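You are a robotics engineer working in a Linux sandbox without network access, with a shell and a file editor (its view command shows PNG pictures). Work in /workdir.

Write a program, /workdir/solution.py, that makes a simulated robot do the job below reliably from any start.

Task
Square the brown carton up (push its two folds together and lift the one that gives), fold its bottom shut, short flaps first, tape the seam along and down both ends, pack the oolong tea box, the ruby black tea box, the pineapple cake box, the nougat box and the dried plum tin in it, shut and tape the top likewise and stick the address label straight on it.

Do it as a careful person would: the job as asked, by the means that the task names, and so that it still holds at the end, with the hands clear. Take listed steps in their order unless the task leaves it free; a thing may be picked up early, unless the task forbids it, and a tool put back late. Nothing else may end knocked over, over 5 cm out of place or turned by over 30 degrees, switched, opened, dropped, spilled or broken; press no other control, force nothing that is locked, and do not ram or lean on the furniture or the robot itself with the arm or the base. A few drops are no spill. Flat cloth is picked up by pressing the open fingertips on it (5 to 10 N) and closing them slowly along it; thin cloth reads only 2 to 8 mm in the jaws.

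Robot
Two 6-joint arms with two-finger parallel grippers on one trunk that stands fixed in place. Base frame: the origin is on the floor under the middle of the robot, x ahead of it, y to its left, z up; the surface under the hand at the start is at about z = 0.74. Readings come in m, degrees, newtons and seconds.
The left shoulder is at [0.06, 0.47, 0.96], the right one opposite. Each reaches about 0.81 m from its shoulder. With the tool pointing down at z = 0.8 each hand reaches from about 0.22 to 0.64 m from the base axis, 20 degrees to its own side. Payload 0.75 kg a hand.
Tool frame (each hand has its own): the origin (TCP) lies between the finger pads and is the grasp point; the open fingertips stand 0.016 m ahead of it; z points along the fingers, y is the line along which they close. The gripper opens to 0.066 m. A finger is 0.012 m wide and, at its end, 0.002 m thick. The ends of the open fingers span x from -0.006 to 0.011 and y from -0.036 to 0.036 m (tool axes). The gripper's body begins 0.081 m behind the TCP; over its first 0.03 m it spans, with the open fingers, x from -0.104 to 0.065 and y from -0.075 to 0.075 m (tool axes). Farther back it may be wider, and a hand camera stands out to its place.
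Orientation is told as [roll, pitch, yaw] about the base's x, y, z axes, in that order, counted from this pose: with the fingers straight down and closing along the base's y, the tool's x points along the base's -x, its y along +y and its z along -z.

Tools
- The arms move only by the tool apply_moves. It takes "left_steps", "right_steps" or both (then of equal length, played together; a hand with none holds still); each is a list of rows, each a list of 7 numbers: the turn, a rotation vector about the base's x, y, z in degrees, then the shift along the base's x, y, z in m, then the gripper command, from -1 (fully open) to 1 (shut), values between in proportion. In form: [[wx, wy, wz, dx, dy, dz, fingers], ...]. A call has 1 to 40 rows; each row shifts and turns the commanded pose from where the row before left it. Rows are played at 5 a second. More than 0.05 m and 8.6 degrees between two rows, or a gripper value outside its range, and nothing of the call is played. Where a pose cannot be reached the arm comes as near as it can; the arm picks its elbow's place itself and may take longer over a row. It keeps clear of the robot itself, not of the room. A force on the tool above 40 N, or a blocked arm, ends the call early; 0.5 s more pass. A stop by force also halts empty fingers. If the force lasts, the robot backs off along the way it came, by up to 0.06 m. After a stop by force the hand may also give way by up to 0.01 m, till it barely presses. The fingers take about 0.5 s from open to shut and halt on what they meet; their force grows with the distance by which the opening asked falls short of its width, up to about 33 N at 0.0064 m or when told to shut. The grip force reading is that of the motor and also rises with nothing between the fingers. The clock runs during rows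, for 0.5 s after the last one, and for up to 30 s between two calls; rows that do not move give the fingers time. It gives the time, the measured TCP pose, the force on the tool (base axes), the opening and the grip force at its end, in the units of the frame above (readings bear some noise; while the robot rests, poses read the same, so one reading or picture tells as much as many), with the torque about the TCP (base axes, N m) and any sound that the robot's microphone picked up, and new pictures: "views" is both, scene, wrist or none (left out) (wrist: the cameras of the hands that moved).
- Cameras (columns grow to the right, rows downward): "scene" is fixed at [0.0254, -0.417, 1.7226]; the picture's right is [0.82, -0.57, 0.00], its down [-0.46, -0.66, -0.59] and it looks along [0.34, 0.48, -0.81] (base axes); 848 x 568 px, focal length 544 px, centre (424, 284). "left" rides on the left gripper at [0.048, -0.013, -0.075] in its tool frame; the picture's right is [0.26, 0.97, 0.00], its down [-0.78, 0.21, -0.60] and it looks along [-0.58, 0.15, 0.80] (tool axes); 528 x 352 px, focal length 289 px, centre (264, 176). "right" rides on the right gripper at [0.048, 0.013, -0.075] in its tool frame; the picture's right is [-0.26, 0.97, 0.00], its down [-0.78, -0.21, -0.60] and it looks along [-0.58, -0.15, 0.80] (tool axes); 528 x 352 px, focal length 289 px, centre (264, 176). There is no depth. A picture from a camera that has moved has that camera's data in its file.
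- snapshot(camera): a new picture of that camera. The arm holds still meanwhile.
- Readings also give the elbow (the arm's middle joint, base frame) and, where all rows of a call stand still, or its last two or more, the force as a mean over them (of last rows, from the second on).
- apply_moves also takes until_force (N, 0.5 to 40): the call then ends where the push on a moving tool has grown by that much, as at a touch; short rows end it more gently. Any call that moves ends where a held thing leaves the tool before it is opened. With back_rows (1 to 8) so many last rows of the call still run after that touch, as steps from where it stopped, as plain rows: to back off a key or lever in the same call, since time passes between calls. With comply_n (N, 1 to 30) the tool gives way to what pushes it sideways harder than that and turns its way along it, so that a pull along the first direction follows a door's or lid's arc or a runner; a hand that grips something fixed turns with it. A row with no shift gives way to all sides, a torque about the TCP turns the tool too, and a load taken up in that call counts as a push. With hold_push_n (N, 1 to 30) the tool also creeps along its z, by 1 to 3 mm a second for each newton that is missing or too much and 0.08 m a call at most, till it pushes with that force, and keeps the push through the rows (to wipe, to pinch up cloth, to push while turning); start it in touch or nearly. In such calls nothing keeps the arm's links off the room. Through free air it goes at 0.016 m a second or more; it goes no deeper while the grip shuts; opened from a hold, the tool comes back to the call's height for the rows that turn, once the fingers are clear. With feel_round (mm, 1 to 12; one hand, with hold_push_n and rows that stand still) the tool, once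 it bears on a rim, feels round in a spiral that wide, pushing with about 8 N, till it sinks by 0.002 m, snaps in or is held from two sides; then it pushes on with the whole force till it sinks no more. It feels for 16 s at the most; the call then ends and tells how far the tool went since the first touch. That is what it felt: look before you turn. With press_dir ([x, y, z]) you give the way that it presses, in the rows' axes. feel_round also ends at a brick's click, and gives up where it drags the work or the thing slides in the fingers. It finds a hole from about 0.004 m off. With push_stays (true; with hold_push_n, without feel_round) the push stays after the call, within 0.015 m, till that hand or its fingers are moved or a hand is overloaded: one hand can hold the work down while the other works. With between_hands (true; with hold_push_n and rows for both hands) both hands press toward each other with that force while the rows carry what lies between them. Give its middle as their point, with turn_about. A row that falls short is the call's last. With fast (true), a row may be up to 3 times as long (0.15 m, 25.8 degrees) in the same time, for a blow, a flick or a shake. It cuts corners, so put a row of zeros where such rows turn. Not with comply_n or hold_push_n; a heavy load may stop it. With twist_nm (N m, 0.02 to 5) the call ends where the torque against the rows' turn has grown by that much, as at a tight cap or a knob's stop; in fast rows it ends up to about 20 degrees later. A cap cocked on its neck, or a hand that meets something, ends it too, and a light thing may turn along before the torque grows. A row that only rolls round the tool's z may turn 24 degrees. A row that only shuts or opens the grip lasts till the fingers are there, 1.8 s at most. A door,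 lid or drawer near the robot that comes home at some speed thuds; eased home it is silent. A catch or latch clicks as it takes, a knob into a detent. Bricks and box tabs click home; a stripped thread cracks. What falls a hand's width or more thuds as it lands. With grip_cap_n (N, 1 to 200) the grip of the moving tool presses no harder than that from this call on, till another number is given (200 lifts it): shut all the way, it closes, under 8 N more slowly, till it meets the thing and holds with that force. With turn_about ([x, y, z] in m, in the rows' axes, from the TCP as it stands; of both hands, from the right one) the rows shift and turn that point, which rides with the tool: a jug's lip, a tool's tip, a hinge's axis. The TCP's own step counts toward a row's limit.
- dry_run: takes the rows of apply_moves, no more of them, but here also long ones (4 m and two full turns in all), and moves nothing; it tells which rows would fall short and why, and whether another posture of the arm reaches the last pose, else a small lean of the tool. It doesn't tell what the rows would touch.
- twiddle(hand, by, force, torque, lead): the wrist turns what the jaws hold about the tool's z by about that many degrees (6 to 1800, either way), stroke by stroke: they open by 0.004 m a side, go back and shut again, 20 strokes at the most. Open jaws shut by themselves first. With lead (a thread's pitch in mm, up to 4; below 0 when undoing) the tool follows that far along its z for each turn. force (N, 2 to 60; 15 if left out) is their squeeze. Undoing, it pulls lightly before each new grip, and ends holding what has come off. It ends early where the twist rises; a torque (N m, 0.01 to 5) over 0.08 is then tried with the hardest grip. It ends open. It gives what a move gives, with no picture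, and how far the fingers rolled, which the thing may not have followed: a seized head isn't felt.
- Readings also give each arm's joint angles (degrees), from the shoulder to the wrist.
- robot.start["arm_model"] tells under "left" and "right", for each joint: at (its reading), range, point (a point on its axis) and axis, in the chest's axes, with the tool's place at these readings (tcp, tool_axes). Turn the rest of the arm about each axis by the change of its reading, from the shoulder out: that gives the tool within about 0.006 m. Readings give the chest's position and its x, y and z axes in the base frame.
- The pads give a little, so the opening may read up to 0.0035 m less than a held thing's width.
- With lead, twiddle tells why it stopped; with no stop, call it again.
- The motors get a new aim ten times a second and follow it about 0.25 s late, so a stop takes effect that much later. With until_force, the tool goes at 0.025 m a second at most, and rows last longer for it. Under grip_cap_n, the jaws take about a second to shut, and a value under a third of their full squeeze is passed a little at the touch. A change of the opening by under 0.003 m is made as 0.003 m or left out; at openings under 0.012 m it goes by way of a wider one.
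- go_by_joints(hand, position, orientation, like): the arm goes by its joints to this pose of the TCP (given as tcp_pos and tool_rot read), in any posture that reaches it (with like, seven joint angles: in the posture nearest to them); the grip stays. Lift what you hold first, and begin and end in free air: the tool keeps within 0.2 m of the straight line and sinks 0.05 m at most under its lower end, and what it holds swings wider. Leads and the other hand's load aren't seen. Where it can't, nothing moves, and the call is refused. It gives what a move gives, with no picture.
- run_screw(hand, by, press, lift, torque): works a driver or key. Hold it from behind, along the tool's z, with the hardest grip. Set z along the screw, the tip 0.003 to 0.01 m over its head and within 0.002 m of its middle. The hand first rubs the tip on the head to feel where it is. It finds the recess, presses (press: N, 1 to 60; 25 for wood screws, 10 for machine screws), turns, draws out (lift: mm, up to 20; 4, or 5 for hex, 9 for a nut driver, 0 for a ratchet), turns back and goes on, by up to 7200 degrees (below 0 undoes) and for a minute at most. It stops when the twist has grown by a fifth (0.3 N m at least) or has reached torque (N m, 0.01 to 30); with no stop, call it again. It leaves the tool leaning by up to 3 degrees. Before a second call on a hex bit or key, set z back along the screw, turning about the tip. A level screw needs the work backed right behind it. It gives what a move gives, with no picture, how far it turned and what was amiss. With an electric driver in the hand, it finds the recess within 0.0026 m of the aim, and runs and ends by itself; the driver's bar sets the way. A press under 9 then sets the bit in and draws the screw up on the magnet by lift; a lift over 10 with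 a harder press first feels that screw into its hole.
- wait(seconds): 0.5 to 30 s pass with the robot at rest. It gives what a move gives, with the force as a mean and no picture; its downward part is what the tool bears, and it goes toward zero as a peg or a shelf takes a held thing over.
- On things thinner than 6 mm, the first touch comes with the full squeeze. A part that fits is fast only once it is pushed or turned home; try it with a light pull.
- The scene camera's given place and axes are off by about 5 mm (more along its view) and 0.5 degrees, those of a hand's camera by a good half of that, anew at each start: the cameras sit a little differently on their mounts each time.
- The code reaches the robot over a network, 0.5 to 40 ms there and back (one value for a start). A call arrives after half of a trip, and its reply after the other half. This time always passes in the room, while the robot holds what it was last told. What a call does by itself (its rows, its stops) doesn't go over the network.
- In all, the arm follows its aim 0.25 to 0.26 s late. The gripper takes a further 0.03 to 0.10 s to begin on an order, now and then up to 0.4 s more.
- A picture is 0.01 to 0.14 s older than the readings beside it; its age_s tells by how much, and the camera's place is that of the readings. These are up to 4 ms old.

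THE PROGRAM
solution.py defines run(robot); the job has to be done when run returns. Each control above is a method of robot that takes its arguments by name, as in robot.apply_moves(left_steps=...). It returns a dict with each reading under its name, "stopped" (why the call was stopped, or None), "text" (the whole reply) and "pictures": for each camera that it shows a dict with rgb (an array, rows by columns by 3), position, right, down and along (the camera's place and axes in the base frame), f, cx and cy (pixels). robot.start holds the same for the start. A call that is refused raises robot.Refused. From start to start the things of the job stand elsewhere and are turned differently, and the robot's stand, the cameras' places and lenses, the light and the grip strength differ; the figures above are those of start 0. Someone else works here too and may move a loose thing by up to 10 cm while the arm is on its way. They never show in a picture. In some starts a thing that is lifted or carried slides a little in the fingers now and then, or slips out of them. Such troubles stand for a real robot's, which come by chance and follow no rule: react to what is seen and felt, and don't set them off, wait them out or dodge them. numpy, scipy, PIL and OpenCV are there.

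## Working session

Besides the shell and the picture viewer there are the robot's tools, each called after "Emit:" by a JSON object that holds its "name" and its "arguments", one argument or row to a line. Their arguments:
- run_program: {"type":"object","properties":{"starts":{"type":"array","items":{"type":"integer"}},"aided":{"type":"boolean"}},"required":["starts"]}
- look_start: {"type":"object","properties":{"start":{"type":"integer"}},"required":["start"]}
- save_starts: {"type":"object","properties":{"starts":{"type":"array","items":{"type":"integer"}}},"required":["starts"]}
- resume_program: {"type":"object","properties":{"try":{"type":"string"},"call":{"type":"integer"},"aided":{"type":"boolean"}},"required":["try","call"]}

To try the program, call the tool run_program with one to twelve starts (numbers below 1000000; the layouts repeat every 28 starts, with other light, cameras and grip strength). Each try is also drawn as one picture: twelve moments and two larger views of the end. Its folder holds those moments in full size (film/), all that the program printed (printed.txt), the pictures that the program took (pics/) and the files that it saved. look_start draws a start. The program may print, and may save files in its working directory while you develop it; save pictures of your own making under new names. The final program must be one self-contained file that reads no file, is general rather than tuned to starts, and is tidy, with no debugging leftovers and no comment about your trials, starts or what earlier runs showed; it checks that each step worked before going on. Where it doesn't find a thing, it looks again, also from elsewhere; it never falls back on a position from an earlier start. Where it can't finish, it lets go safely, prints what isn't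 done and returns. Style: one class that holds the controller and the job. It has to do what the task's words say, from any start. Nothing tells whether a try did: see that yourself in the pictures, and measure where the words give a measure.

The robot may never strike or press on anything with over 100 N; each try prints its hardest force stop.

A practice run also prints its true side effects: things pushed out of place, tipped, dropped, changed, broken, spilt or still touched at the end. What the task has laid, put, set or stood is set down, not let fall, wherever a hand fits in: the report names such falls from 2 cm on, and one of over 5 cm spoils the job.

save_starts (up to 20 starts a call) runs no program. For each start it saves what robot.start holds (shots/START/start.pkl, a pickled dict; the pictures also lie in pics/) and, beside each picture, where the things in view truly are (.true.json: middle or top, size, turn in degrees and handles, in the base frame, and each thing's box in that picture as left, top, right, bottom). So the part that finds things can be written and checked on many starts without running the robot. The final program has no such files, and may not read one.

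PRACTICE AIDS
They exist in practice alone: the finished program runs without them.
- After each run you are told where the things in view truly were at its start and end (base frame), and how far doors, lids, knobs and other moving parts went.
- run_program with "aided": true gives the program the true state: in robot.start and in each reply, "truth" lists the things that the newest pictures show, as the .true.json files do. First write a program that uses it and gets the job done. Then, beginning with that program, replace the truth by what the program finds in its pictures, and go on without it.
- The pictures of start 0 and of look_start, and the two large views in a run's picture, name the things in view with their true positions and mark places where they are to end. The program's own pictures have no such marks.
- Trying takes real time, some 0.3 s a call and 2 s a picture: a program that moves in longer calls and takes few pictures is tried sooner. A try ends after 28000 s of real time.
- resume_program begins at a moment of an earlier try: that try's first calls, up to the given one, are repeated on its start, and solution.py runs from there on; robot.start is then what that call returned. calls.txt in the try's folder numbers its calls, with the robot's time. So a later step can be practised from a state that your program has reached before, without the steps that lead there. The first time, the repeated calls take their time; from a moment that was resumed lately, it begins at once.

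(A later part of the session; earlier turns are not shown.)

```bash
cd /workdir; cat src/a_head.py; cat src/d_square.py
```

```text
"""Erects a flat carton, tapes its bottom, packs it, tapes its top and labels it."""
import contextlib
import functools
import itertools
import re

import cv2
import numpy as np
from scipy import sparse
from scipy.optimize import least_squares
from scipy.spatial.transform import Rotation

HANDS = ("left", "right")
SIDE = {"left": 1, "right": -1}
X, Y, Z = np.eye(3)
TABLE = 0.74

# Arm: link lengths, joint ranges, and the lag of its soft joints (degrees).
UPPER_ARM = np.array([0.06, 0.0, 0.3])
FOREARM = 0.3
HAND = 0.1998
STRETCH = 0.597
LOW = np.array([-175.0, -104, 2, -175, -105, -175])
HIGH = np.array([175.0, 70, 178, 175, 126, 175])
FRICTION = np.array([0.22, 0.43, 0.50, 0.32, 0.25, 0.27])
FRICTION_PER_NM = np.array([0, 0.085, 0, 0, 0, 0])
SAG_PER_NM = np.array([0, 0.17, 0.09, 0.53, 0.47, 0])
YIELD_PER_NM = np.array([0.36, 0.36, 0.36, 0.8, 0.8, 0.8])
OPEN = 0.066

# Postures of the left arm (mirrored for the right one) that show each joint's error to its camera.
SURVEY = np.array([(15, -30, 145, -105, 45, -95), (-50, 5, 60, -20, 85, -70), (25, 15, 115, -75, 110, -5),
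                   (-55, -35, 145, 35, 25, -30), (20, 5, 140, -90, 105, 40), (-55, 5, 65, 30, 105, 55),
                   (25, 10, 110, -60, 90, 85), (-55, 0, 50, 30, 85, 145), (-50, -40, 140, 95, 45, 40),
                   (-45, 15, 55, -10, 80, -80)], float)
# How far the cameras' mounts (left, right, scene: degrees, m) and the joints' zeros (degrees) may be off.
SPREAD = np.r_[np.repeat([0.25, 0.003, 0.25, 0.003, 0.5, 0.006], 3), [1.2, 0.4, 0.5, 2.5, 1.5, 1.8] * 2]
REST = np.array([-5, -25, 115, 0, 90, -5], float)
MIRROR = np.array([-1, 1, 1, -1, 1, -1])

# Carton: half its inner length and width, its card, and the heights of its walls and flaps.
HALF_LENGTH, HALF_WIDTH, CARD, WALL, FLAP, LEG = 0.11, 0.075, 0.0035, 0.101, 0.075, 0.0755
FLAT = 2.0
END = HALF_LENGTH + CARD

# Tape gun, in its own frame: where its handle is held, and its nose on the table. Its roller's radius.
GRIP, NOSE, ROLLER = np.array([-0.2246, 0.0323, 0]), np.array([0.008, 0, -0.029]), 0.012
# How far it can tilt between the jaws (degrees), and how deep the roller is aimed into the card beyond that.
PLAY, PRESS = 6.5, 0.016
# Where the roller is aimed to press on the carton's shut face (height), and on its ends (distance from its middle).
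DECK, SIDING = ROLLER - PRESS, END + ROLLER - 0.011
# How far the laden wrist lets the roller stray sideways, per degree of the gun's slope.
FLEX = 0.0003

# The colour of the table, by which each camera is balanced.
TABLE_COLOUR = np.array([163, 190, 167])
# Ranges of hue, saturation and brightness.
COLOURS = {"card": (20, 43, 0.24, 0.7, 0.14, 1), "red": (-12, 13, 0.4, 1, 0.14, 1), "pink": (-50, 6, 0.14, 0.38, 0.35, 1),
           "green": (75, 175, 0.2, 1, 0.2, 0.56), "yellow": (35, 62, 0.55, 1, 0.25, 1), "blue": (200, 245, 0.25, 1, 0.2, 1),
           "scarlet": (-12, 13, 0.28, 1, 0.14, 1), "maroon": (-14, 12, 0.4, 1, 0.04, 1), "amber": (17, 38, 0.6, 1, 0.25, 1),
           "white": (0, 360, 0, 0.09, 0.58, 1), "table": (80, 185, 0.085, 0.28, 0.4, 1)}
# The goods: colour, length, width, height, and place in the carton.
GOODS = {"oolong tea box": ("green", (0.09, 0.052, 0.038), (0.043, -0.056)),
         "ruby black tea box": ("red", (0.09, 0.052, 0.038), (0.043, 0.054)),
         "pineapple cake box": ("yellow", (0.068, 0.052, 0.034), (-0.042, -0.07)),
         "nougat box": ("pink", (0.068, 0.052, 0.034), (-0.042, 0.006)),
         "dried plum tin": ("blue", (0.055, 0.055, 0.038), (-0.04, 0.075))}
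# The height of the board that they stand on, and how far above that they are carried.
BOARD, CARRY = TABLE + 0.007, 0.18


class Trouble(Exception):
    """A step did not work out."""


class Doubt(Trouble):
    """A step's result is not confirmed, but the job can go on without it."""


def vec(*values):
    return np.array(values, float)


def unit(v):
    v = np.asarray(v, float)
    return v / np.linalg.norm(v, axis=-1, keepdims=True)


def sin(degrees):
    return np.sin(np.radians(degrees))


def cos(degrees):
    return np.cos(np.radians(degrees))


def wrap(degrees, period=360):
    return (degrees + period / 2) % period - period / 2


def pose(position=(0, 0, 0), axes=None):
    T = np.eye(4)
    T[:3, 3] = position
    if axes is not None:
        T[:3, :3] = axes
    return T


def shift(x=0.0, y=0.0, z=0.0):
    return pose((x, y, z))


def turn(axis, degrees):
    x, y, z = axis
    K = np.array([[0, -z, y], [z, 0, -x], [-y, x, 0]])
    return pose(axes=np.eye(3) + sin(degrees) * K + (1 - cos(degrees)) * K @ K)


def turn_about(point, axis, degrees):
    return pose(point) @ turn(axis, degrees) @ pose(-np.asarray(point))


def inverse(T):
    return pose(-T[:3, :3].T @ T[:3, 3], T[:3, :3].T)


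def apply(T, points):
    return np.asarray(points, float) @ T[:3, :3].T + T[:3, 3]


def yaw_of(T):
    return np.degrees(np.arctan2(T[1, 0], T[0, 0]))


def difference(A, B):
    """Turn (rotation vector, degrees) and shift that lead from pose A to pose B."""
    rotation = Rotation.from_matrix(B[:3, :3] @ A[:3, :3].T).as_rotvec(degrees=True)
    return np.r_[rotation, B[:3, 3] - A[:3, 3]]


def advanced(A, step):
    return pose(A[:3, 3] + step[3:], Rotation.from_rotvec(step[:3], degrees=True).as_matrix() @ A[:3, :3])


def tool(point, along, camera, depth=0.0):
    """Hand pose with the fingers pointing `along`, the camera's side toward `camera`,
    and the point `depth` ahead of the TCP at `point`."""
    z = unit(along)
    y = unit(np.cross(z, camera))
    return pose(np.asarray(point) - depth * z, np.column_stack([np.cross(y, z), y, z]))


def tip(point, along, camera, press=None):
    """Hand pose with the fingers' end at `point`, or with its leading edge there when moving along `press`."""
    T = tool(point, along, camera, 0.016) @ shift(x=-0.0025)
    return T if press is None else pose(-0.0085 * abs(T[:3, 0] @ press) * press) @ T


def bearing(azimuth, pitch):
    """The direction at this azimuth, pitched down."""
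    return vec(cos(azimuth) * cos(pitch), sin(azimuth) * cos(pitch), -sin(pitch))


DOWN = tool((0, 0, 0), -Z, -X)


def links(hand, q):
    """TCP pose, and each joint's axis and a point on it."""
    shoulder = shift(0.06, 0.47 * SIDE[hand], 0.96) @ turn(Z, q[0])
    elbow = shoulder @ turn(Y, q[1]) @ pose(UPPER_ARM) @ turn(Y, q[2])
    wrist = elbow @ shift(z=FOREARM) @ turn(Z, q[3])
    tcp = wrist @ turn(Y, q[4]) @ turn(Z, q[5]) @ shift(z=HAND)
    axes = np.array([Z, shoulder[:3, 1], shoulder[:3, 1], elbow[:3, 2], wrist[:3, 1], tcp[:3, 2]])
    return tcp, axes, np.array([T[:3, 3] for T in (shoulder, shoulder, elbow, wrist, wrist, wrist)])


def forward(hand, q):
    return links(hand, q)[0]


def mirrored(hand, q):
    """The hand's joint angles that match these of the left one."""
    return q if hand == "left" else q * MIRROR


def postures(hand, T):
    """The two wrist postures for a TCP pose, and how much nearer it is than full stretch."""
    w = T[:3, 3] - HAND * T[:3, 2] - (0.06, 0.47 * SIDE[hand], 0.96)
    upper = np.linalg.norm(UPPER_ARM)
    crank = np.degrees(np.arctan2(UPPER_ARM[0], UPPER_ARM[2]))
    bend = np.degrees(np.arccos(np.clip((w @ w - upper ** 2 - FOREARM ** 2) / (2 * upper * FOREARM), -1, 1)))
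    lift = np.degrees(np.arctan2(np.hypot(w[0], w[1]), w[2])
                      - np.arctan2(FOREARM * sin(bend), upper + FOREARM * cos(bend)))
    arm = [np.degrees(np.arctan2(w[1], w[0])), lift - crank, bend + crank]
    M = inverse(turn(Z, arm[0]) @ turn(Y, lift + bend)) @ T
    a, b, c = np.degrees([np.arctan2(M[1, 2], M[0, 2]), np.arccos(np.clip(M[2, 2], -1, 1)),
                          np.arctan2(M[2, 1], -M[2, 0])])
    return [vec(*arm, a, b, c), vec(*arm, wrap(a + 180), -b, wrap(c + 180))], STRETCH - np.linalg.norm(w)


def follow(hand, q, path):
    """Joint angles along closely spaced poses, and the least room that the joints keep (degrees)."""
    angles, room = [], 90.0
    for T in path:
        options, slack = postures(hand, T)
        q = min((q + wrap(o - q) for o in options), key=lambda o: np.abs(o - q).sum())
        room = min(room, (q - LOW).min(), (HIGH - q).min(), slack * 1000)
        angles.append(q)
    return angles, room


def subdivide(start, goals, step=0.02, angle=5.0):
    path = []
    for goal in goals:
        d = difference(start, goal)
        n = int(max(np.linalg.norm(d[:3]) / angle, np.linalg.norm(d[3:]) / step)) + 1
        path += [advanced(start, d * k / n) for k in range(1, n + 1)]
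        start = goal
    return path


def over_ledge(T):
    """How far (mm) the hand and its wrist keep from the ledge that carries the arms."""
    corners = apply(T, [(x, y, -0.1) for x in (-0.022, 0.022) for y in (-0.075, 0.075)])[:, ::2]
    wrist = np.linalg.norm(np.maximum(apply(T, -HAND * Z)[::2] - (0.14, 0.8), 0))
    return 1000 * min((corners - (0.19, 0.823)).max(1).min(), wrist - 0.072)


def room_along(hand, q, path):
    """The least room along a path from the angles q. A straight wrist and the ledge count as limits, too."""
    path = subdivide(forward(hand, q), path)
    angles, room = follow(hand, q, path)
    return min(room, np.abs(np.array(angles)[:, 4]).min() - 6, *map(over_ledge, path))


def best_posture(hand, path):
    """The posture at the path's first pose that keeps the most room along the path, and that room."""
    return max(((q, room_along(hand, q, path)) for q in postures(hand, path[0])[0]), key=lambda pair: pair[1])


def easiest(hand, options, path_for, q=None, ample=12):
    """The first of the options whose path leaves the arm ample room, or else the one that leaves the most.
    The arm starts from the angles q, or else in the posture that suits the path."""
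    def room(path):
        return best_posture(hand, path)[1] if q is None else room_along(hand, q, path)

    return max(options, key=lambda option: min(room(path_for(option)), ample))


def gravity_torques(hand, q):
    tcp, axes, points = links(hand, q)
    masses = [(1, (points[1] + points[2]) / 2, 0.8), (2, (points[2] + points[3]) / 2, 0.8),
              (4, apply(tcp, (0, 0, -0.16)), 0.4), (5, apply(tcp, (-0.012, 0, -0.105)), 0.6)]
    return sum((np.cross(at - points, -9.8 * kg * Z) * axes).sum(1) * (np.arange(6) <= last)
               for last, at, kg in masses)


    # ------------------------------------------------------------------ the job: finding the things

    def get_ready(self):
        views = self.survey()
        self.calibrate(views)
        middle = vec(0.45, 0.05, TABLE)

        def again(target):
            return itertools.chain([views], self.looks(target))

        flat = carton(FLAT, [0] * 4, True)
        x, y, yaw = self.locate("carton", again(middle), ["card"], lambda p: moved(lying(*p, FLAT), flat),
                                (0.47, 0.1, 0), (0.12, 0.2, 25))
        self.edge = self.locate("table's edge", again(middle), ["table"],
                                lambda p: [block((p[0], 0.7), (y - 0.5, y + 0.4), (TABLE,))], [x - 0.2], [0.07], least=0.1)[0]
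        self.gun_home = self.see_gun(again(vec(x, y - 0.37, TABLE)), placed(x + 0.15, y - 0.42, 0), 0.1)
        self.lane, self.stock, self.feeder = y - HALF_WIDTH, vec(x - 0.01, y + 0.26, BOARD), placed(x - 0.02, y - 0.54, 0, 0.815)
        self.box, self.skew, self.lean = placed(x, y, yaw), FLAT, {}

    def see_lying_carton(self, looks=None, guess=None):
        guess = self.box if guess is None else guess
        x, y, yaw, self.skew = self.locate(
            "carton", looks or self.looks(apply(guess, (0, -0.06, TABLE + 0.03))), ["card"],
            lambda p: moved(lying(*p), carton(p[3], [0] * 4, True)),
            (*guess[:2, 3], yaw_of(guess), self.skew), (0.05, 0.05, 10, 2 if self.skew < 5 else 15),
            least=0.5 if self.skew < 5 else 0.42)
        self.box = placed(x, y, yaw)
        return self.box

    def see_carton(self, looks=None, loose=12, skew=90):
        """Updates the standing carton's place, skew and upper flaps."""
        x, y = self.box[:2, 3]
        found = self.locate("carton", looks or self.looks(vec(x, y, self.top() - 0.02)), ["card"],
                            lambda p: moved(placed(*p[:3], TABLE), carton(p[3], p[4:], self.legs)),
                            (x, y, yaw_of(self.box), skew, *self.flaps), (0.025, 0.025, 8, loose / 2 if self.legs else 1, *[loose] * 4),
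                            least=0.3 if min(self.flaps) < -20 else 0.45)
        self.box, self.skew, self.flaps = placed(*found[:3]), found[3], found[4:]

    def see_gun(self, looks, guess, spread=0.05):
        def rest(x, y, yaw, error=0.0):
            return placed(x, y, yaw, TABLE + 0.029 + error) @ pose(-GRIP)

        found = self.locate("tape gun", looks, ["scarlet"], lambda p: gun(rest(*p), roll=False),
                            (*apply(guess, GRIP)[:2], yaw_of(guess), 0), (spread, spread, 20, 0.004), least=0.5)
        return rest(*found[:3])

    def top(self):
        """The height of the shut flaps' outer face."""
        return TABLE + WALL + (LEG + 0.002 if self.legs else 0.004)

    # ------------------------------------------------------------------ the job: squaring up

    def drag(self, place):
        """Presses two fingertips on the flat carton and drags it to place."""
        def path(pitch):
            return [box @ tip((0, -HALF_WIDTH, TABLE + 2 * CARD + height), bearing(-90, pitch), -Z, -Z)
                    for box, height in ((self.box, 0.08), (self.box, 0), (place, 0), (place, 0.08))]

        above, on, there, off = path(easiest("left", (55, 45, 36, 28), path))
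        self.opening["left"] = OPEN
        self.travel(left=[above, on, there])
        self.move(left=shift(z=0.015) @ on)
        floor = shift(z=self.touch_down(dict(left=on))["left"])
        self.move(left=[self.pressing("left", floor @ T, -9 * Z) for T in (on, there)], speed=0.05)
        self.move(left=off)
        self.box = place

    def shove(self, way):
        """Pushes the opened carton this far away from the robot, by the edge of its back flap."""
        edge = vec(-WALL / 2 - FLAP, -HALF_WIDTH * cos(self.skew), TABLE + 2 * HALF_WIDTH * sin(self.skew) - 0.012)
        path = [shift(x, 0, z) @ self.box @ tip(edge, -Z, -X, X) for x, z in ((-0.02, 0.08), (-0.02, 0), (way, 0), (way - 0.02, 0.08))]
        self.opening["left"] = OPEN
        self.travel(left=path)
        self.move(left=path[1:], speed=0.05)
        self.box = shift(x=way) @ self.box

    def fetch_carton(self):
        """Brings the lying carton back if it has got too near the robot or, while it is flat, too far aside or askew."""
        home = placed(self.edge + 0.21, self.lane + HALF_WIDTH, 0)
        for _ in range(2):
            near, astray = self.box[0, 3] < 0.4, abs(self.box[1, 3] - home[1, 3]) > 0.06 or abs(yaw_of(self.box)) > 15
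            if self.skew < 24 and (near or astray):
                self.drag(home)
            elif near:
                self.shove(0.425 - self.box[0, 3])
            else:
                return
            self.see_lying_carton()

    def open_out(self):
        """Pushes the flat carton's folds together and lifts the right one until the walls stand."""
        low, floor = vec(-0.02, HALF_LENGTH, TABLE + CARD), dict.fromkeys(HANDS, 0.0)

        def finger(hand, point, lean):
            return self.box @ pose(point + floor[hand] * Z) @ turn(Y, -15) @ tip((0, 0, 0), bearing(-90 * SIDE[hand], 90 - lean), -X)

        def diagonal(angle):
            return vec(0, -2 * HALF_LENGTH - 2 * HALF_WIDTH * cos(angle), 2 * HALF_WIDTH * sin(angle))

        def pushing(angle, force, aside=0.0):
            push = self.box[:3, :3] @ unit(diagonal(angle)) * force
            fold = low + (0, -np.interp(angle, (56, 66, 80), (0.006, 0.085, 0.1)), 0)
            rise, lean = np.interp(angle, (48, 56, 90), (-0.001, 0.008, 0.018)), np.interp(angle, (48, 98), (22, 52))
            left = finger("left", fold + (0, 0.002 + aside, rise), lean)
            right = finger("right", fold + diagonal(angle) - (0, 0.004 + aside, 0.005 + 0.005 * sin(angle)), 10)
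            return dict(left=self.pressing("left", left, push * (1, 1, 0) - 0.15 * force * Z * (angle < 30)),
                        right=self.pressing("right", right, -push))

        def span():
            return np.linalg.norm(apply(self.where("left"), 0.016 * Z) - apply(self.where("right"), 0.016 * Z))

        def beside(height):
            return dict(left=finger("left", low + (0, 0.011, height - 0.002), 10),
                        right=finger("right", low + (0, diagonal(FLAT)[1] - 0.019, height - 0.002), 5))

        self.see_lying_carton()
        if self.skew > 24:
            return
        self.fetch_carton()
        self.opening.update(left=0, right=0)
        self.travel(**{hand: [T, beside(0)[hand]] for hand, T in beside(0.12).items()})
        self.approach(self.box, lambda _: beside(0.033), self.see_lying_carton)
        floor.update(self.touch_down(beside(0)))
        angle = start = FLAT if self.skew < 6 else self.skew
        force = 0
        with contextlib.suppress(Trouble):
            for force in (2, 11):
                self.move(**pushing(start, force), speed=0.04)
            force *= 32 / np.clip(max(np.linalg.norm(self.reading[hand + "_force"]) for hand in HANDS), 18.5, 22)
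            self.move(**pushing(start, force), speed=0.03)
            extra = span() - np.linalg.norm(diagonal(start))
            for angle in (a for a in (14, 26, 38, 48, 56, 66, 78, 88, 98) if a > start):
                for _ in range(3):
                    self.move(**pushing(angle, force), speed=0.05)
                    excess = span() - extra - np.linalg.norm(diagonal(angle))
                    force = np.clip(force + 300 * excess, 5, 25 if angle < 50 else 18)
                    if excess < 0.005:
                        break
                if excess > 0.015:
                    break
        for back, part in ((88, 0.9), (78, 0.8), (66, 0.6), (56, 0.4), (48, 0.2), (38, 0)):
            if back < angle:
                self.move(**pushing(back, force * part), speed=0.07)
        self.move(**{hand: [T, shift(z=0.14) @ T] for hand, T in pushing(np.clip(angle - 20, start, 28), 0, 0.012).items()}, speed=0.08)
        self.box, self.skew = self.box @ shift(y=-0.02), max(start, 0.43 * angle)
        self.see_lying_carton()
        if self.skew < 24:
            raise Trouble("the carton did not give")

    @staticmethod
    def pinching(hand, box, skew, lean):
        """The pose that pinches a long upper flap of the carton, whose foot has this pose."""
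        along = np.interp(lean, (28, 57), (0.058, 0.035)) - HALF_WIDTH * cos(skew)
        point = SIDE[hand] * vec(HALF_WIDTH * sin(skew) + CARD / 2, along, 0)
        return box @ tool(point + (LEG + WALL + FLAP - 0.024) * Z, bearing(-90 * SIDE[hand], 90 - lean), SIDE[hand] * Y)

    def stand_up(self):
        """Takes the opened carton by its back bottom flap and stands it on its top flaps."""
        if self.legs:
            return self.see_carton(skew=self.skew + 7)
        if self.lean:
            self.see_lying_carton()
        self.fetch_carton()
        skew, depth = self.skew, HALF_WIDTH * sin(self.skew) + CARD
        start = lying(*self.box[:2, 3], yaw_of(self.box), skew) @ shift(x=-depth)
        goal = placed(self.edge + 0.13, np.clip(0.02, self.lane - 0.06, self.lane + 0.02), 0, TABLE) @ shift(x=-depth)
        step = difference(start @ turn(Y, 90), shift(x=-0.03) @ goal)
        upright = turn_about(apply(goal, (2 * depth, 0, LEG + WALL)), Y, 12)

        def tipped(angle, lift, lean):
            part = max(0, angle - 20) / 70
            foot = shift(z=lift) @ advanced(start @ turn(Y, 90), step * part) @ turn(Y, angle - 90) @ shift(x=depth)
            return self.pinching("left", foot, skew, lean)

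        def path(lean):
            stops = ((0, 0.032, 0.13, 35), (0, 0.032, 0.018, 35), (0, 0, 0.004, 33), (14, 0, 0, 24))
            entering = [pose(tipped(angle, 0, lean)[:3, 3] + out * start[:3, 2] + up * Z, tipped(pitch, 0, lean)[:3, :3])
                        for angle, out, up, pitch in stops]
            standing = self.pinching("left", goal @ shift(depth, 0, 0.001), skew, lean)
            return [*entering, *(tipped(angle, 0.016 + angle / 9000, lean) for angle in range(24, 80, 11)),
                    *(shift(x, 0, z) @ upright @ standing for x, z in ((-0.03, 0.02), (-0.015, 0.005))), standing]

        self.lean["left"] = easiest("left", (28, 33, 38, 44, 52), path)
        way = path(self.lean["left"])
        self.opening["left"] = OPEN
        self.park("right")
        self.travel(left=way)
        self.move(left=shift(z=0.03) @ way[1])
        self.settle("left")
        self.move(left=way[1:4], speed=0.06)
        self.jaws(left=0)
        if not 0.0008 < self.width("left") < 0.012:
            raise Trouble("the fingers missed the carton's flap")
        self.move(left=way[4:], speed=0.08, spin=22)
        self.box, self.legs, self.flaps = placed(*goal[:2, 3], 0) @ shift(x=depth), True, np.zeros(4)
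        self.see_carton(self.looks(apply(self.box, (self.top() - 0.02) * Z), ["right"]), skew=skew + 7)

    def overbend(self, to, place):
        """Shears the standing carton past square, so that it springs back to square, and sets it at place."""
        def pins(hand, lean):
            skews = [*np.linspace(self.skew, to, 10), *np.linspace(to, 90, 5)[1:]]
            poses = [self.pinching(hand, shift(z=TABLE + 0.002) @ box, skew, lean)
                     for box, skew in [*zip(itertools.repeat(self.box), skews), (place, 90)]]
            return [shift(0, 0.06 * SIDE[hand], 0.075) @ poses[0], *poses, shift(z=0.08) @ poses[-1]]

        def through(part, **options):
            self.move(**{hand: pins(hand, self.lean[hand])[part] for hand in HANDS}, **options)

        free = [hand for hand in HANDS if self.opening[hand] > 0]
        for hand in free:
            self.lean[hand], self.opening[hand] = easiest(hand, (40, 46, 34, 52), lambda lean: pins(hand, lean)), 0.05
        self.travel(**{hand: pins(hand, self.lean[hand]) for hand in free})
        through(slice(1, 2), speed=0.08)
        self.jaws(left=0, right=0)
        if not all(0.0008 < self.width(hand) < 0.012 for hand in HANDS):
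            raise Trouble("the fingers missed the carton's flaps")
        through(slice(2, 11), speed=0.07, dwell=10)
        through(slice(11, 16), speed=0.07)
        self.settle(*HANDS, within=0.004)
        self.jaws(left=0.025, right=0.025)
        through(slice(16, 17), speed=0.1)
        self.box = place
        self.see_carton(loose=20)

    def square_up(self):
        """Overbends the carton, by as much as it sprang back before, until it stays square."""
        spring = 55
        for within in (3.5, 4.5, 6, 7):
            to = 90 + spring * np.sign(90 - self.skew)
            self.overbend(to, self.folding_place())
            if abs(self.skew - 90) < within:
                return
            spring = min(abs(to - self.skew), 74)
        raise Trouble("the carton does not stay square")

    def folding_place(self):
        return placed(max(0.385, self.edge + 0.1), np.clip(0.04, self.lane - 0.07, self.lane + 0.08), 0)
```

```bash
cd /workdir; cat src/e_fold.py; cat src/g_work.py
```

```text
    # ------------------------------------------------------------------ the job: folding the flaps

    def holding(self, x=0.0, height=0.0, azimuth=-90):
        """The left hand's pose with a fingertip on each long flap."""
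        return self.box @ tip((x, 0.06, self.top() + height), bearing(azimuth, 28), -Z)

    def wedging(self, x=0.0, y=0.0, z=0.0):
        """The left hand's pose, or so far from it, with a fingertip on the right short flap and a finger's back on the left one."""
        return self.box @ shift(0.04 + x, y - 0.017, self.top() - 0.032 + z) @ turn(Y, -12) @ tip((0, 0, 0), bearing(-90, 65), -X)

    def fold_short_flaps(self):
        """Folds both short flaps in at once. The left hand stays on them."""
        def short(hand, inward, height, lean):
            point = (0, SIDE[hand] * (HALF_LENGTH - inward), self.top() + height)
            return self.box @ tip(point, bearing(-90 * SIDE[hand], 90 - lean), -X)

        sweep = [(-0.085, 0.114, 45), (-0.085, 0.014, 45), (-0.045, 0.026, 45), (-0.01, 0.046, 30), (0.03, 0.046, 22),
                 (0.04, 0.019, 22), (0.04, -0.018, 22), (0.036, -0.046, 22)]
        paths = {hand: [short(hand, *stop) for stop in sweep] for hand in HANDS}
        self.opening.update(left=0, right=0)
        self.travel(**paths)
        self.move(**{hand: paths[hand][1] for hand in HANDS})
        self.settle(*HANDS)
        self.move(**{hand: paths[hand][2:] for hand in HANDS}, speed=0.06, dwell=5)
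        self.move([short("left", 0.04, -0.006, 22), short("left", 0.04, 0.054, 15)],
                  [short("right", 0.04, -0.018, 30), short("right", 0.04, -0.018, 48)])
        self.opening["left"] = OPEN
        self.move(left=self.wedging(y=0.015, z=0.075))
        self.move(left=[self.wedging(y=0.015, z=0.03), self.wedging()], speed=0.05)
        self.move(right=[short("right", 0, 0.024, 50), short("right", -0.04, 0.064, 50)])

    def bending(self, hand, angle, out=0.0, down=0.0):
        """The pose that pinches a long flap from its end: the back one for the left hand, the front one for the right."""
        side = SIDE[hand]
        hinge = self.box @ shift(x=side * (HALF_WIDTH + CARD / 2), z=self.top() - 0.0025 - down) @ turn(Y, -side * angle)
        return hinge @ tool((0, side * (0.096 + out), 0.056), bearing(-90 * side, 17), side * Z)

    def bend_flap(self, hand, start, end):
        """Takes a long flap between the open fingers, raises it if it is spread, pinches it and bends it in."""
        upright = self.bending(hand, max(start, 0))
        path = [pose(self.bending(hand, start, out)[:3, 3], upright[:3, :3]) for out in (0.06, 0)] + [upright]
        path += [self.bending(hand, angle, down=0.003) for angle in np.linspace(max(start, 0), end, 9)]
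        self.opening[hand] = 0.045 if start > -15 else OPEN
        self.travel(**{hand: path + [self.bending(hand, 76)]})
        self.move(**{hand: path[1:3]}, speed=0.07)
        self.jaws(**{hand: 0}, grip_cap_n=200)
        if not 0.0008 < self.width(hand) < 0.012:
            raise Trouble("the fingers missed a long flap")
        self.move(**{hand: path[3:]}, speed=0.05, dwell=3)

    def fold_long_flaps(self):
        """Bends the long flaps in with a pinch, as the light carton would slide off a push. The left hand stays on them."""
        def pushing(angle, y=0.0):
            x, z = HALF_WIDTH + CARD - OPEN / 2 - 0.058 * sin(angle), 0.004 + 0.058 * cos(angle)
            return self.box @ shift(y=y) @ inverse(self.box) @ self.holding(x, z, -98)

        bent = 76 if self.legs else 63
        self.bend_flap("right", self.flaps[0], 36)
        self.move(left=[self.wedging(0.015, 0.005, 0.03), self.wedging(0.01, 0.04, 0.12), self.wedging(0.01, 0.16, 0.12)])
        self.move(right=[self.bending("right", angle, down=0.003) for angle in (52, bent)], speed=0.05)
        self.bend_flap("left", self.flaps[2], 78)
        self.move(left=[self.bending("left", angle) for angle in (58, 38)], speed=0.06)
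        self.jaws(left=0.04)
        self.move(left=self.bending("left", 30, 0.06))
        self.opening["left"] = OPEN
        self.move(left=[pushing(-5, 0.09), pushing(-5)])
        self.move(left=[*map(pushing, (15, 32, 48)), self.holding(0, 0.032), self.holding(0, 0.005 + 0.045 * cos(bent))], speed=0.05)
        self.jaws(right=0.008)
        self.move(right=self.bending("right", bent + 2, 0.07), speed=0.06)
        self.move(self.holding(0, -0.008), shift(0, -0.03, 0.08) @ self.bending("right", 45, 0.07), speed=0.08)
        self.flaps, self.covered = np.full(4, 90.0), np.zeros(3, bool)
        views = next(self.looks(vec(*self.box[:2, 3], self.top() - 0.03), ["right"]))
        self.see_carton([views])
        if self.gaping(views[0]):
            raise Trouble("the flaps did not fold shut")

    def fold(self):
        if self.load["right"]:
            self.put_gun_back()
        if self.bent:
            self.see_carton(loose=40)
            self.spread_flaps()
        self.bent = True
        self.fold_short_flaps()
        self.fold_long_flaps()

    def gaping(self, view):
        """Whether the view shows a gap in the middle of the carton's shut face."""
        patch = block(np.linspace(-0.045, 0.045, 45), np.linspace(-0.035, 0.02, 12), (self.top(),))
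        light = np.log(sample(np.float32(view["rgb"]), project(view, apply(self.box, patch))[0][None])[0] + 10)
        return (np.abs(light - np.median(light, 0)).max(1) > 0.4).mean() > 0.11

    # ------------------------------------------------------------------ the job: taping

    def in_hand(self, swivel=None, play=None):
        """The gun's pose in the right hand. It swivels between the pads, and tilts by the jaws' play."""
        swivel, play = self.swivel if swivel is None else swivel, self.droop if play is None else play
        return turn(Y, -swivel - 90) @ turn(Z, play) @ pose(-GRIP - self.slid)

    def see_gun_in_hand(self):
        """Shows the gun to the cameras, beside the carton, and finds how it sits in the fingers."""
        def shape(p):
            return gun(self.where("right") @ turn(Y, -p[0] - 90) @ turn(Z, p[1]) @ pose(-GRIP - p[2:]))

        def looks():
            for y, slope in ((-0.21, 45), (-0.19, 35), (-0.23, 55)):
                self.move(right=self.rolling(y, 0.06, slope), dwell=2)
                yield [self.view(camera) for camera in (*HANDS, "scene")]

        if self.width("right") < 0.012:
            self.load["right"] = None
            raise Trouble("the tape gun has slipped out")
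        found = self.locate("tape gun in the hand", looks(), ["maroon", "amber"], shape,
                            (self.swivel, self.droop, -0.021, 0.002, 0), (6, 1, 0.004, 0.003, 0.006), within=2, least=0.28)
        self.swivel, self.droop, self.slid = found[0], found[1], found[2:]

    def leaning(self, rest, bank, swivel, height=0.0):
        """The right hand's pose while the gun is raised from its resting pose about its nose; bank 90 is flat."""
        return shift(z=height) @ rest @ turn_about(NOSE, Y, 90 - bank) @ inverse(self.in_hand(swivel))

    def take_gun(self):
        """Grips the lying gun's handle and lets the gun swivel under its weight until it hangs ahead of the fingers."""
        if self.load["right"]:
            self.put_gun_back()
        self.slid, self.droop, rest = 0.011 * Z, 0.0, self.gun_home
        rest = self.see_gun(self.looks(apply(rest, (-0.16, 0.04, 0)), ["right"], 0.33), rest)
        self.opening["right"] = 0.046
        self.travel(right=[self.leaning(rest, 90, 90, 0.1), self.leaning(rest, 32, -3)])
        rest = self.approach(rest, lambda T: dict(right=self.leaning(T, 90, 90, 0.06)), self.see_gun)
        self.descend("right", self.leaning(rest, 90, 90), 0.012)
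        self.jaws(right=0, grip_cap_n=200)
        if not 0.012 < self.width("right") < 0.028:
            raise Trouble("the fingers missed the tape gun")
        if not self.gun_used:
            self.gun_home, self.gun_used = rest, True
        self.load["right"], self.swivel = "tape gun", -3
        self.move(right=[self.leaning(rest, bank, 1.6 * bank - 54) for bank in (75, 60, 45, 32)], speed=0.08)
        self.move(right=self.leaning(rest, 32, -3, 0.12))
        hanging, tilt = self.aim("right"), 24
        self.swivel, self.droop, self.slid = -28, -0.8, -0.021 * X
        for _ in range(3):
            self.move(right=hanging @ turn(Y, -tilt), spin=20)
            self.see_gun_in_hand()
            if self.swivel < -27.5:
                break
            tilt, self.swivel = tilt + self.swivel + 31, -31

    def put_gun_back(self):
        if self.tacked and self.box[1, 3] < self.folding_place()[1, 3] - 0.04:
            self.push_box_back()
        self.slid[2] = 0.011
        self.move(right=self.leaning(self.gun_home, 15, self.swivel, 0.08))
        self.move(right=[self.leaning(self.gun_home, 15 + 75 * k, self.swivel + (80 - self.swivel) * k, 0.002)
                         for k in np.linspace(0, 1, 6)], speed=0.07)
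        self.jaws(right=0.04)
        self.load["right"] = None
        self.move(right=shift(z=0.1) @ self.aim("right"), speed=0.08)

    def rolling(self, y, height, slope, play=None, box=None):
        """The right hand's pose with the roller's axis there over the seam, and the gun's nose sloping down to the left."""
        axes = np.column_stack([bearing(90, slope), bearing(90, slope - 90), X])
        return ((self.box if box is None else box) @ pose((0, y, self.top() + height), axes)
                @ inverse(self.in_hand(play=play)))

    def roll(self, *stops, speed=0.04):
        """Takes the roller through these stops, and steers it back over the seam at each. The arm flexes with the slope."""
        for stop in stops:
            self.move(right=self.rolling(*stop, box=self.box @ shift(x=self.steer)), speed=speed, spin=12)
            off = (inverse(self.box) @ self.where("right") @ self.in_hand())[0, 3] - self.aside - FLEX * (stop[2] - 45)
            self.steer = np.clip(self.steer - 0.7 * off, self.aside - 0.02, self.aside + 0.02)

    def hover(self, *stops):
        """Takes the roller through free air, and lines it up at the last stop."""
        self.steer, self.heard = self.aside + FLEX * (stops[-1][2] - 45), []
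        self.move(right=[self.rolling(*stop, box=self.box @ shift(x=self.steer)) for stop in stops])
        self.settle("right", at=self.in_hand()[:3, 3], within=0.003)

    def behind(self, gap, height=-0.05, box=None):
        """The left hand's pose with both open fingertips at the carton's left end."""
        return (self.box if box is None else box) @ tip((0, END + gap, self.top() + height), bearing(-90, 35), -Z)

    def steadying(self, height):
        return self.box @ tip((-0.048, 0.06, self.top() + height), bearing(-35, 35), -Z) @ turn(Z, 45) @ shift(y=0.011)

    def slid_to(self, y):
        return placed(self.box[0, 3], y, 0)

    def tape_right_end(self, place, aside):
        """Slides the carton to place between the left hand and the roller, rolls down its right end and cuts."""
        self.opening["left"], self.aside = OPEN, aside - 0.006
        self.travel(left=[self.behind(0.04, 0.04), self.behind(0.025), self.behind(0, box=place)])
        self.move(left=self.behind(0.025))
        self.move(left=self.behind(0), speed=0.04)
        self.roll((-END - 0.02, -0.026, 27, -4), (-SIDING, -0.024, 27, -PLAY), speed=0.02)
        self.box, self.droop = place, -PLAY
        self.move(self.behind(0), self.rolling(-SIDING, -0.024, 27, -PLAY, place @ shift(x=self.steer)), speed=0.05)
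        self.roll(*[(-SIDING, height, 27, -PLAY) for height in (-0.002, -0.025, -0.05)], speed=0.02)
        slope = easiest("right", (58, 52, 46), lambda s: [self.rolling(-SIDING, -0.05, s, -PLAY)], self.plan["right"])
        self.roll((-SIDING - 0.002, -0.05, slope, -PLAY), (-END - 0.03, -0.04, 42, -PLAY))
        self.move([self.behind(0.025), self.behind(0.04, 0.06)],
                  [self.rolling(-END - 0.04, -0.02, 40), self.rolling(-0.21, 0.06, 45)], speed=0.08)

    def tack(self):
        """Tapes from the middle to the right end while the left hand holds the flaps shut. The tape rips as it goes down."""
        for self.aside in (-0.003, -0.012, 0.006, -0.02, 0.014):
            self.hover((0, 0.04, 48))
            self.roll((0.005, DECK, 48, PLAY), (-0.025, DECK, 44, PLAY), (-0.07, DECK + 0.003, 32, PLAY))
            if self.heard.count("rip") > 1:
                self.tacked = True
                self.roll((-END - 0.014, DECK + 0.005, 27, PLAY), (-END - 0.034, -0.024, 27, -3), speed=0.02)
                self.move(left=self.holding(0, 0.04))
                self.tape_right_end(self.box, self.aside)
                return
            self.move(right=[self.rolling(-0.09, 0.035, 36), self.rolling(-0.21, 0.06, 45)], speed=0.06)
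            self.see_gun_in_hand()
        raise Trouble("the tape does not take on the seam")

    def push_box(self):
        """Pushes the shut carton to the right, until the gun reaches its left end."""
        place = easiest("right", [self.slid_to(y) for y in np.arange(-0.04, -0.17, -0.005)], lambda box: [
            self.rolling(END, -0.042, 78, PLAY, box), self.rolling(END + 0.04, 0.05, 45, box=box)])
        if place[1, 3] < self.box[1, 3] - 0.01:
            self.opening["left"] = OPEN
            self.travel(left=[self.behind(0.04, 0.06), self.behind(0.004, box=place)])
            self.move(self.behind(0.025), self.rolling(-0.21, 0.06, 45, box=place))
            self.move(left=[self.behind(0.006), self.behind(0.004, box=place)], speed=0.05)
            self.box = place
            self.move(left=[self.behind(0.025), self.behind(0.04, 0.06)])
            self.see_carton(self.looks(vec(*place[:2, 3], self.top() - 0.03), ["left"]), 6)

    def push_box_back(self):
        """Pushes the carton back to the left with the roller, off the gun's place, and tapes its right end once more."""
        self.aside = -0.003
        self.hover((-0.21, 0.06, 45), (-END - 0.04, 0.02, 32), (-END - 0.036, -0.024, 27))
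        self.tape_right_end(self.slid_to(self.folding_place()[1, 3]), self.aside)

    def strip(self, aside, until):
        """Tapes up the left end, unless that is covered, and along the seam until this place."""
        self.see_gun_in_hand()
        self.opening["left"], self.aside = 0.02, aside - 0.002
        self.travel(left=[self.steadying(0.05), self.steadying(0)])
        self.move(left=self.steadying(-0.013), speed=0.03)
        if self.covered[0]:
            self.hover((0, 0.06, 45), (END - 0.006, 0.04, 46))
            self.roll((END - 0.004, DECK, 46, PLAY), (0.08, DECK, 46, PLAY))
        else:
            self.hover((0, 0.06, 45), (END + 0.04, 0.05, 45), (END + 0.04, 0, 50), (END + 0.038, -0.042, 70))
            self.aside = aside - 0.005
            self.roll((SIDING, -0.042, 78, PLAY), (SIDING, -0.005, 70, PLAY), (SIDING + 0.004, 0.007, 60, PLAY),
                      (END - 0.008, DECK + 0.007, 50, PLAY), (0.08, DECK, 47, PLAY), speed=0.02)
        self.aside, self.droop = aside, -2
        self.roll(*[(y, DECK, 43 + 50 * y, PLAY) for y in np.linspace(0.08, until, 4)[1:]])
        self.move(right=[self.rolling(until - 0.005, 0.04, 42), self.rolling(-0.21, 0.06, 45)], speed=0.08)
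        self.move(left=self.steadying(0.05))

    def taped(self, views):
        """Where along the left end, the seam and the right end the views show tape."""
        down, along = np.arange(0.006, 0.037, 0.005), np.linspace(-0.104, 0.104, 27)
        found = []
        for normal, line in ((Y, END * Y - down[:, None] * Z), (Z, along[:, None] * Y), (-Y, -END * Y - down[:, None] * Z)):
            points = apply(self.box @ shift(z=self.top()), line[:, None] + vec(-0.012, 0.012, -0.045, 0.045)[:, None] * X)
            found.append(np.zeros(len(line), bool))
            for view in views:
                if unit(view["pose"][:3, 3] - points[0, 0]) @ self.box[:3, :3] @ normal > 0.15:
                    rgb = sample(cv2.GaussianBlur(np.float32(view["rgb"]), (0, 0), 1), project(view, points)[0]) + 1
                    warmth = np.log(rgb[..., 0] / rgb[..., 2])
                    found[-1] |= (warmth[:, :2].min(1) - warmth[:, 2:].max(1) > 0.055) & (warmth[:, 2:].max(1) > 0.25)
        return found

    def inspect_tape(self, hands):
        """Whether these hands' cameras see tape on the left end, the seam and the right end."""
        views = next(self.looks(apply(self.box, self.top() * Z), hands, 0.38))
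        self.see_carton([views], 6)
        self.travel(**{hand: [self.watching(hand, apply(self.box, (0, SIDE[hand] * END, self.top() - 0.02)), 0.27, 38)]
                       for hand in hands})
        return np.array([found.mean() for found in self.taped(views + [self.view(hand) for hand in hands])]) > (0.8, 0.92, 0.8)

    def close(self):
        """Folds the flaps shut and tapes them. Takes up where an earlier go left off."""
        if self.tacked:
            self.see_carton(self.looks(apply(self.box, (self.top() - 0.03) * Z), ["left"]), 6)
        else:
            self.fold()
        self.attempt(self.take_gun, ["right"])
        if not self.tacked:
            self.tack()
        for again, aside in enumerate((-0.003, -0.003, -0.01, 0.004)):
            if not self.covered[:2].all():
                self.push_box()
                self.strip(aside, 0.06 if self.covered[1] else -END + 0.006 if again else -0.03)
                self.covered |= self.inspect_tape(["left"])
        self.push_box_back()
        self.put_gun_back()
        self.covered = self.inspect_tape(HANDS)
        if not self.covered.all():
            raise Doubt("the tape is not seen to cover the seam and both ends")

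    # ------------------------------------------------------------------ the job as a whole

    def steps(self):
        return {"getting ready": self.get_ready, "opening the carton out": self.open_out, "standing it up": self.stand_up,
                "squaring it up": self.square_up, "closing its bottom": self.close, "turning it over": self.turn_over,
                "spreading its top flaps": self.spread_flaps,
                **{f"packing the {name}": functools.partial(self.pack, name) for name in GOODS},
                "closing its top": self.close, "labelling it": self.label}

    def attempt(self, step, hands=HANDS):
        """Does the step. After a trouble it withdraws these hands and begins the step again."""
        for last in (False, False, False, True):
            try:
                return step()
            except Trouble as trouble:
                if last:
                    raise
                print("trying again:", trouble)
                self.withdraw(hands)

    def let_go(self):
        """Puts down what the hands still carry, and takes them away."""
        self.withdraw()
        for hand in HANDS:
            with contextlib.suppress(Trouble):
                if self.load[hand] == "tape gun":
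                    self.put_gun_back()
                elif self.load[hand]:
                    self.move(**{hand: [shift(z=CARRY) @ self.origin[hand], self.origin[hand]]}, speed=0.08)
                    self.load[hand] = None
        self.withdraw()

    def work(self):
        steps, undone = self.steps(), []
        for number, (name, step) in enumerate(steps.items()):
            try:
                self.attempt(step)
            except Trouble as trouble:
                undone.append(f"{name} ({trouble})")
                self.let_go()
                if not isinstance(trouble, Doubt):
                    undone += list(steps)[number + 1:]
                    break
        print("Not done: " + "; ".join(undone) if undone else "The job is done.")


def run(robot):
    Job(robot).work()
```

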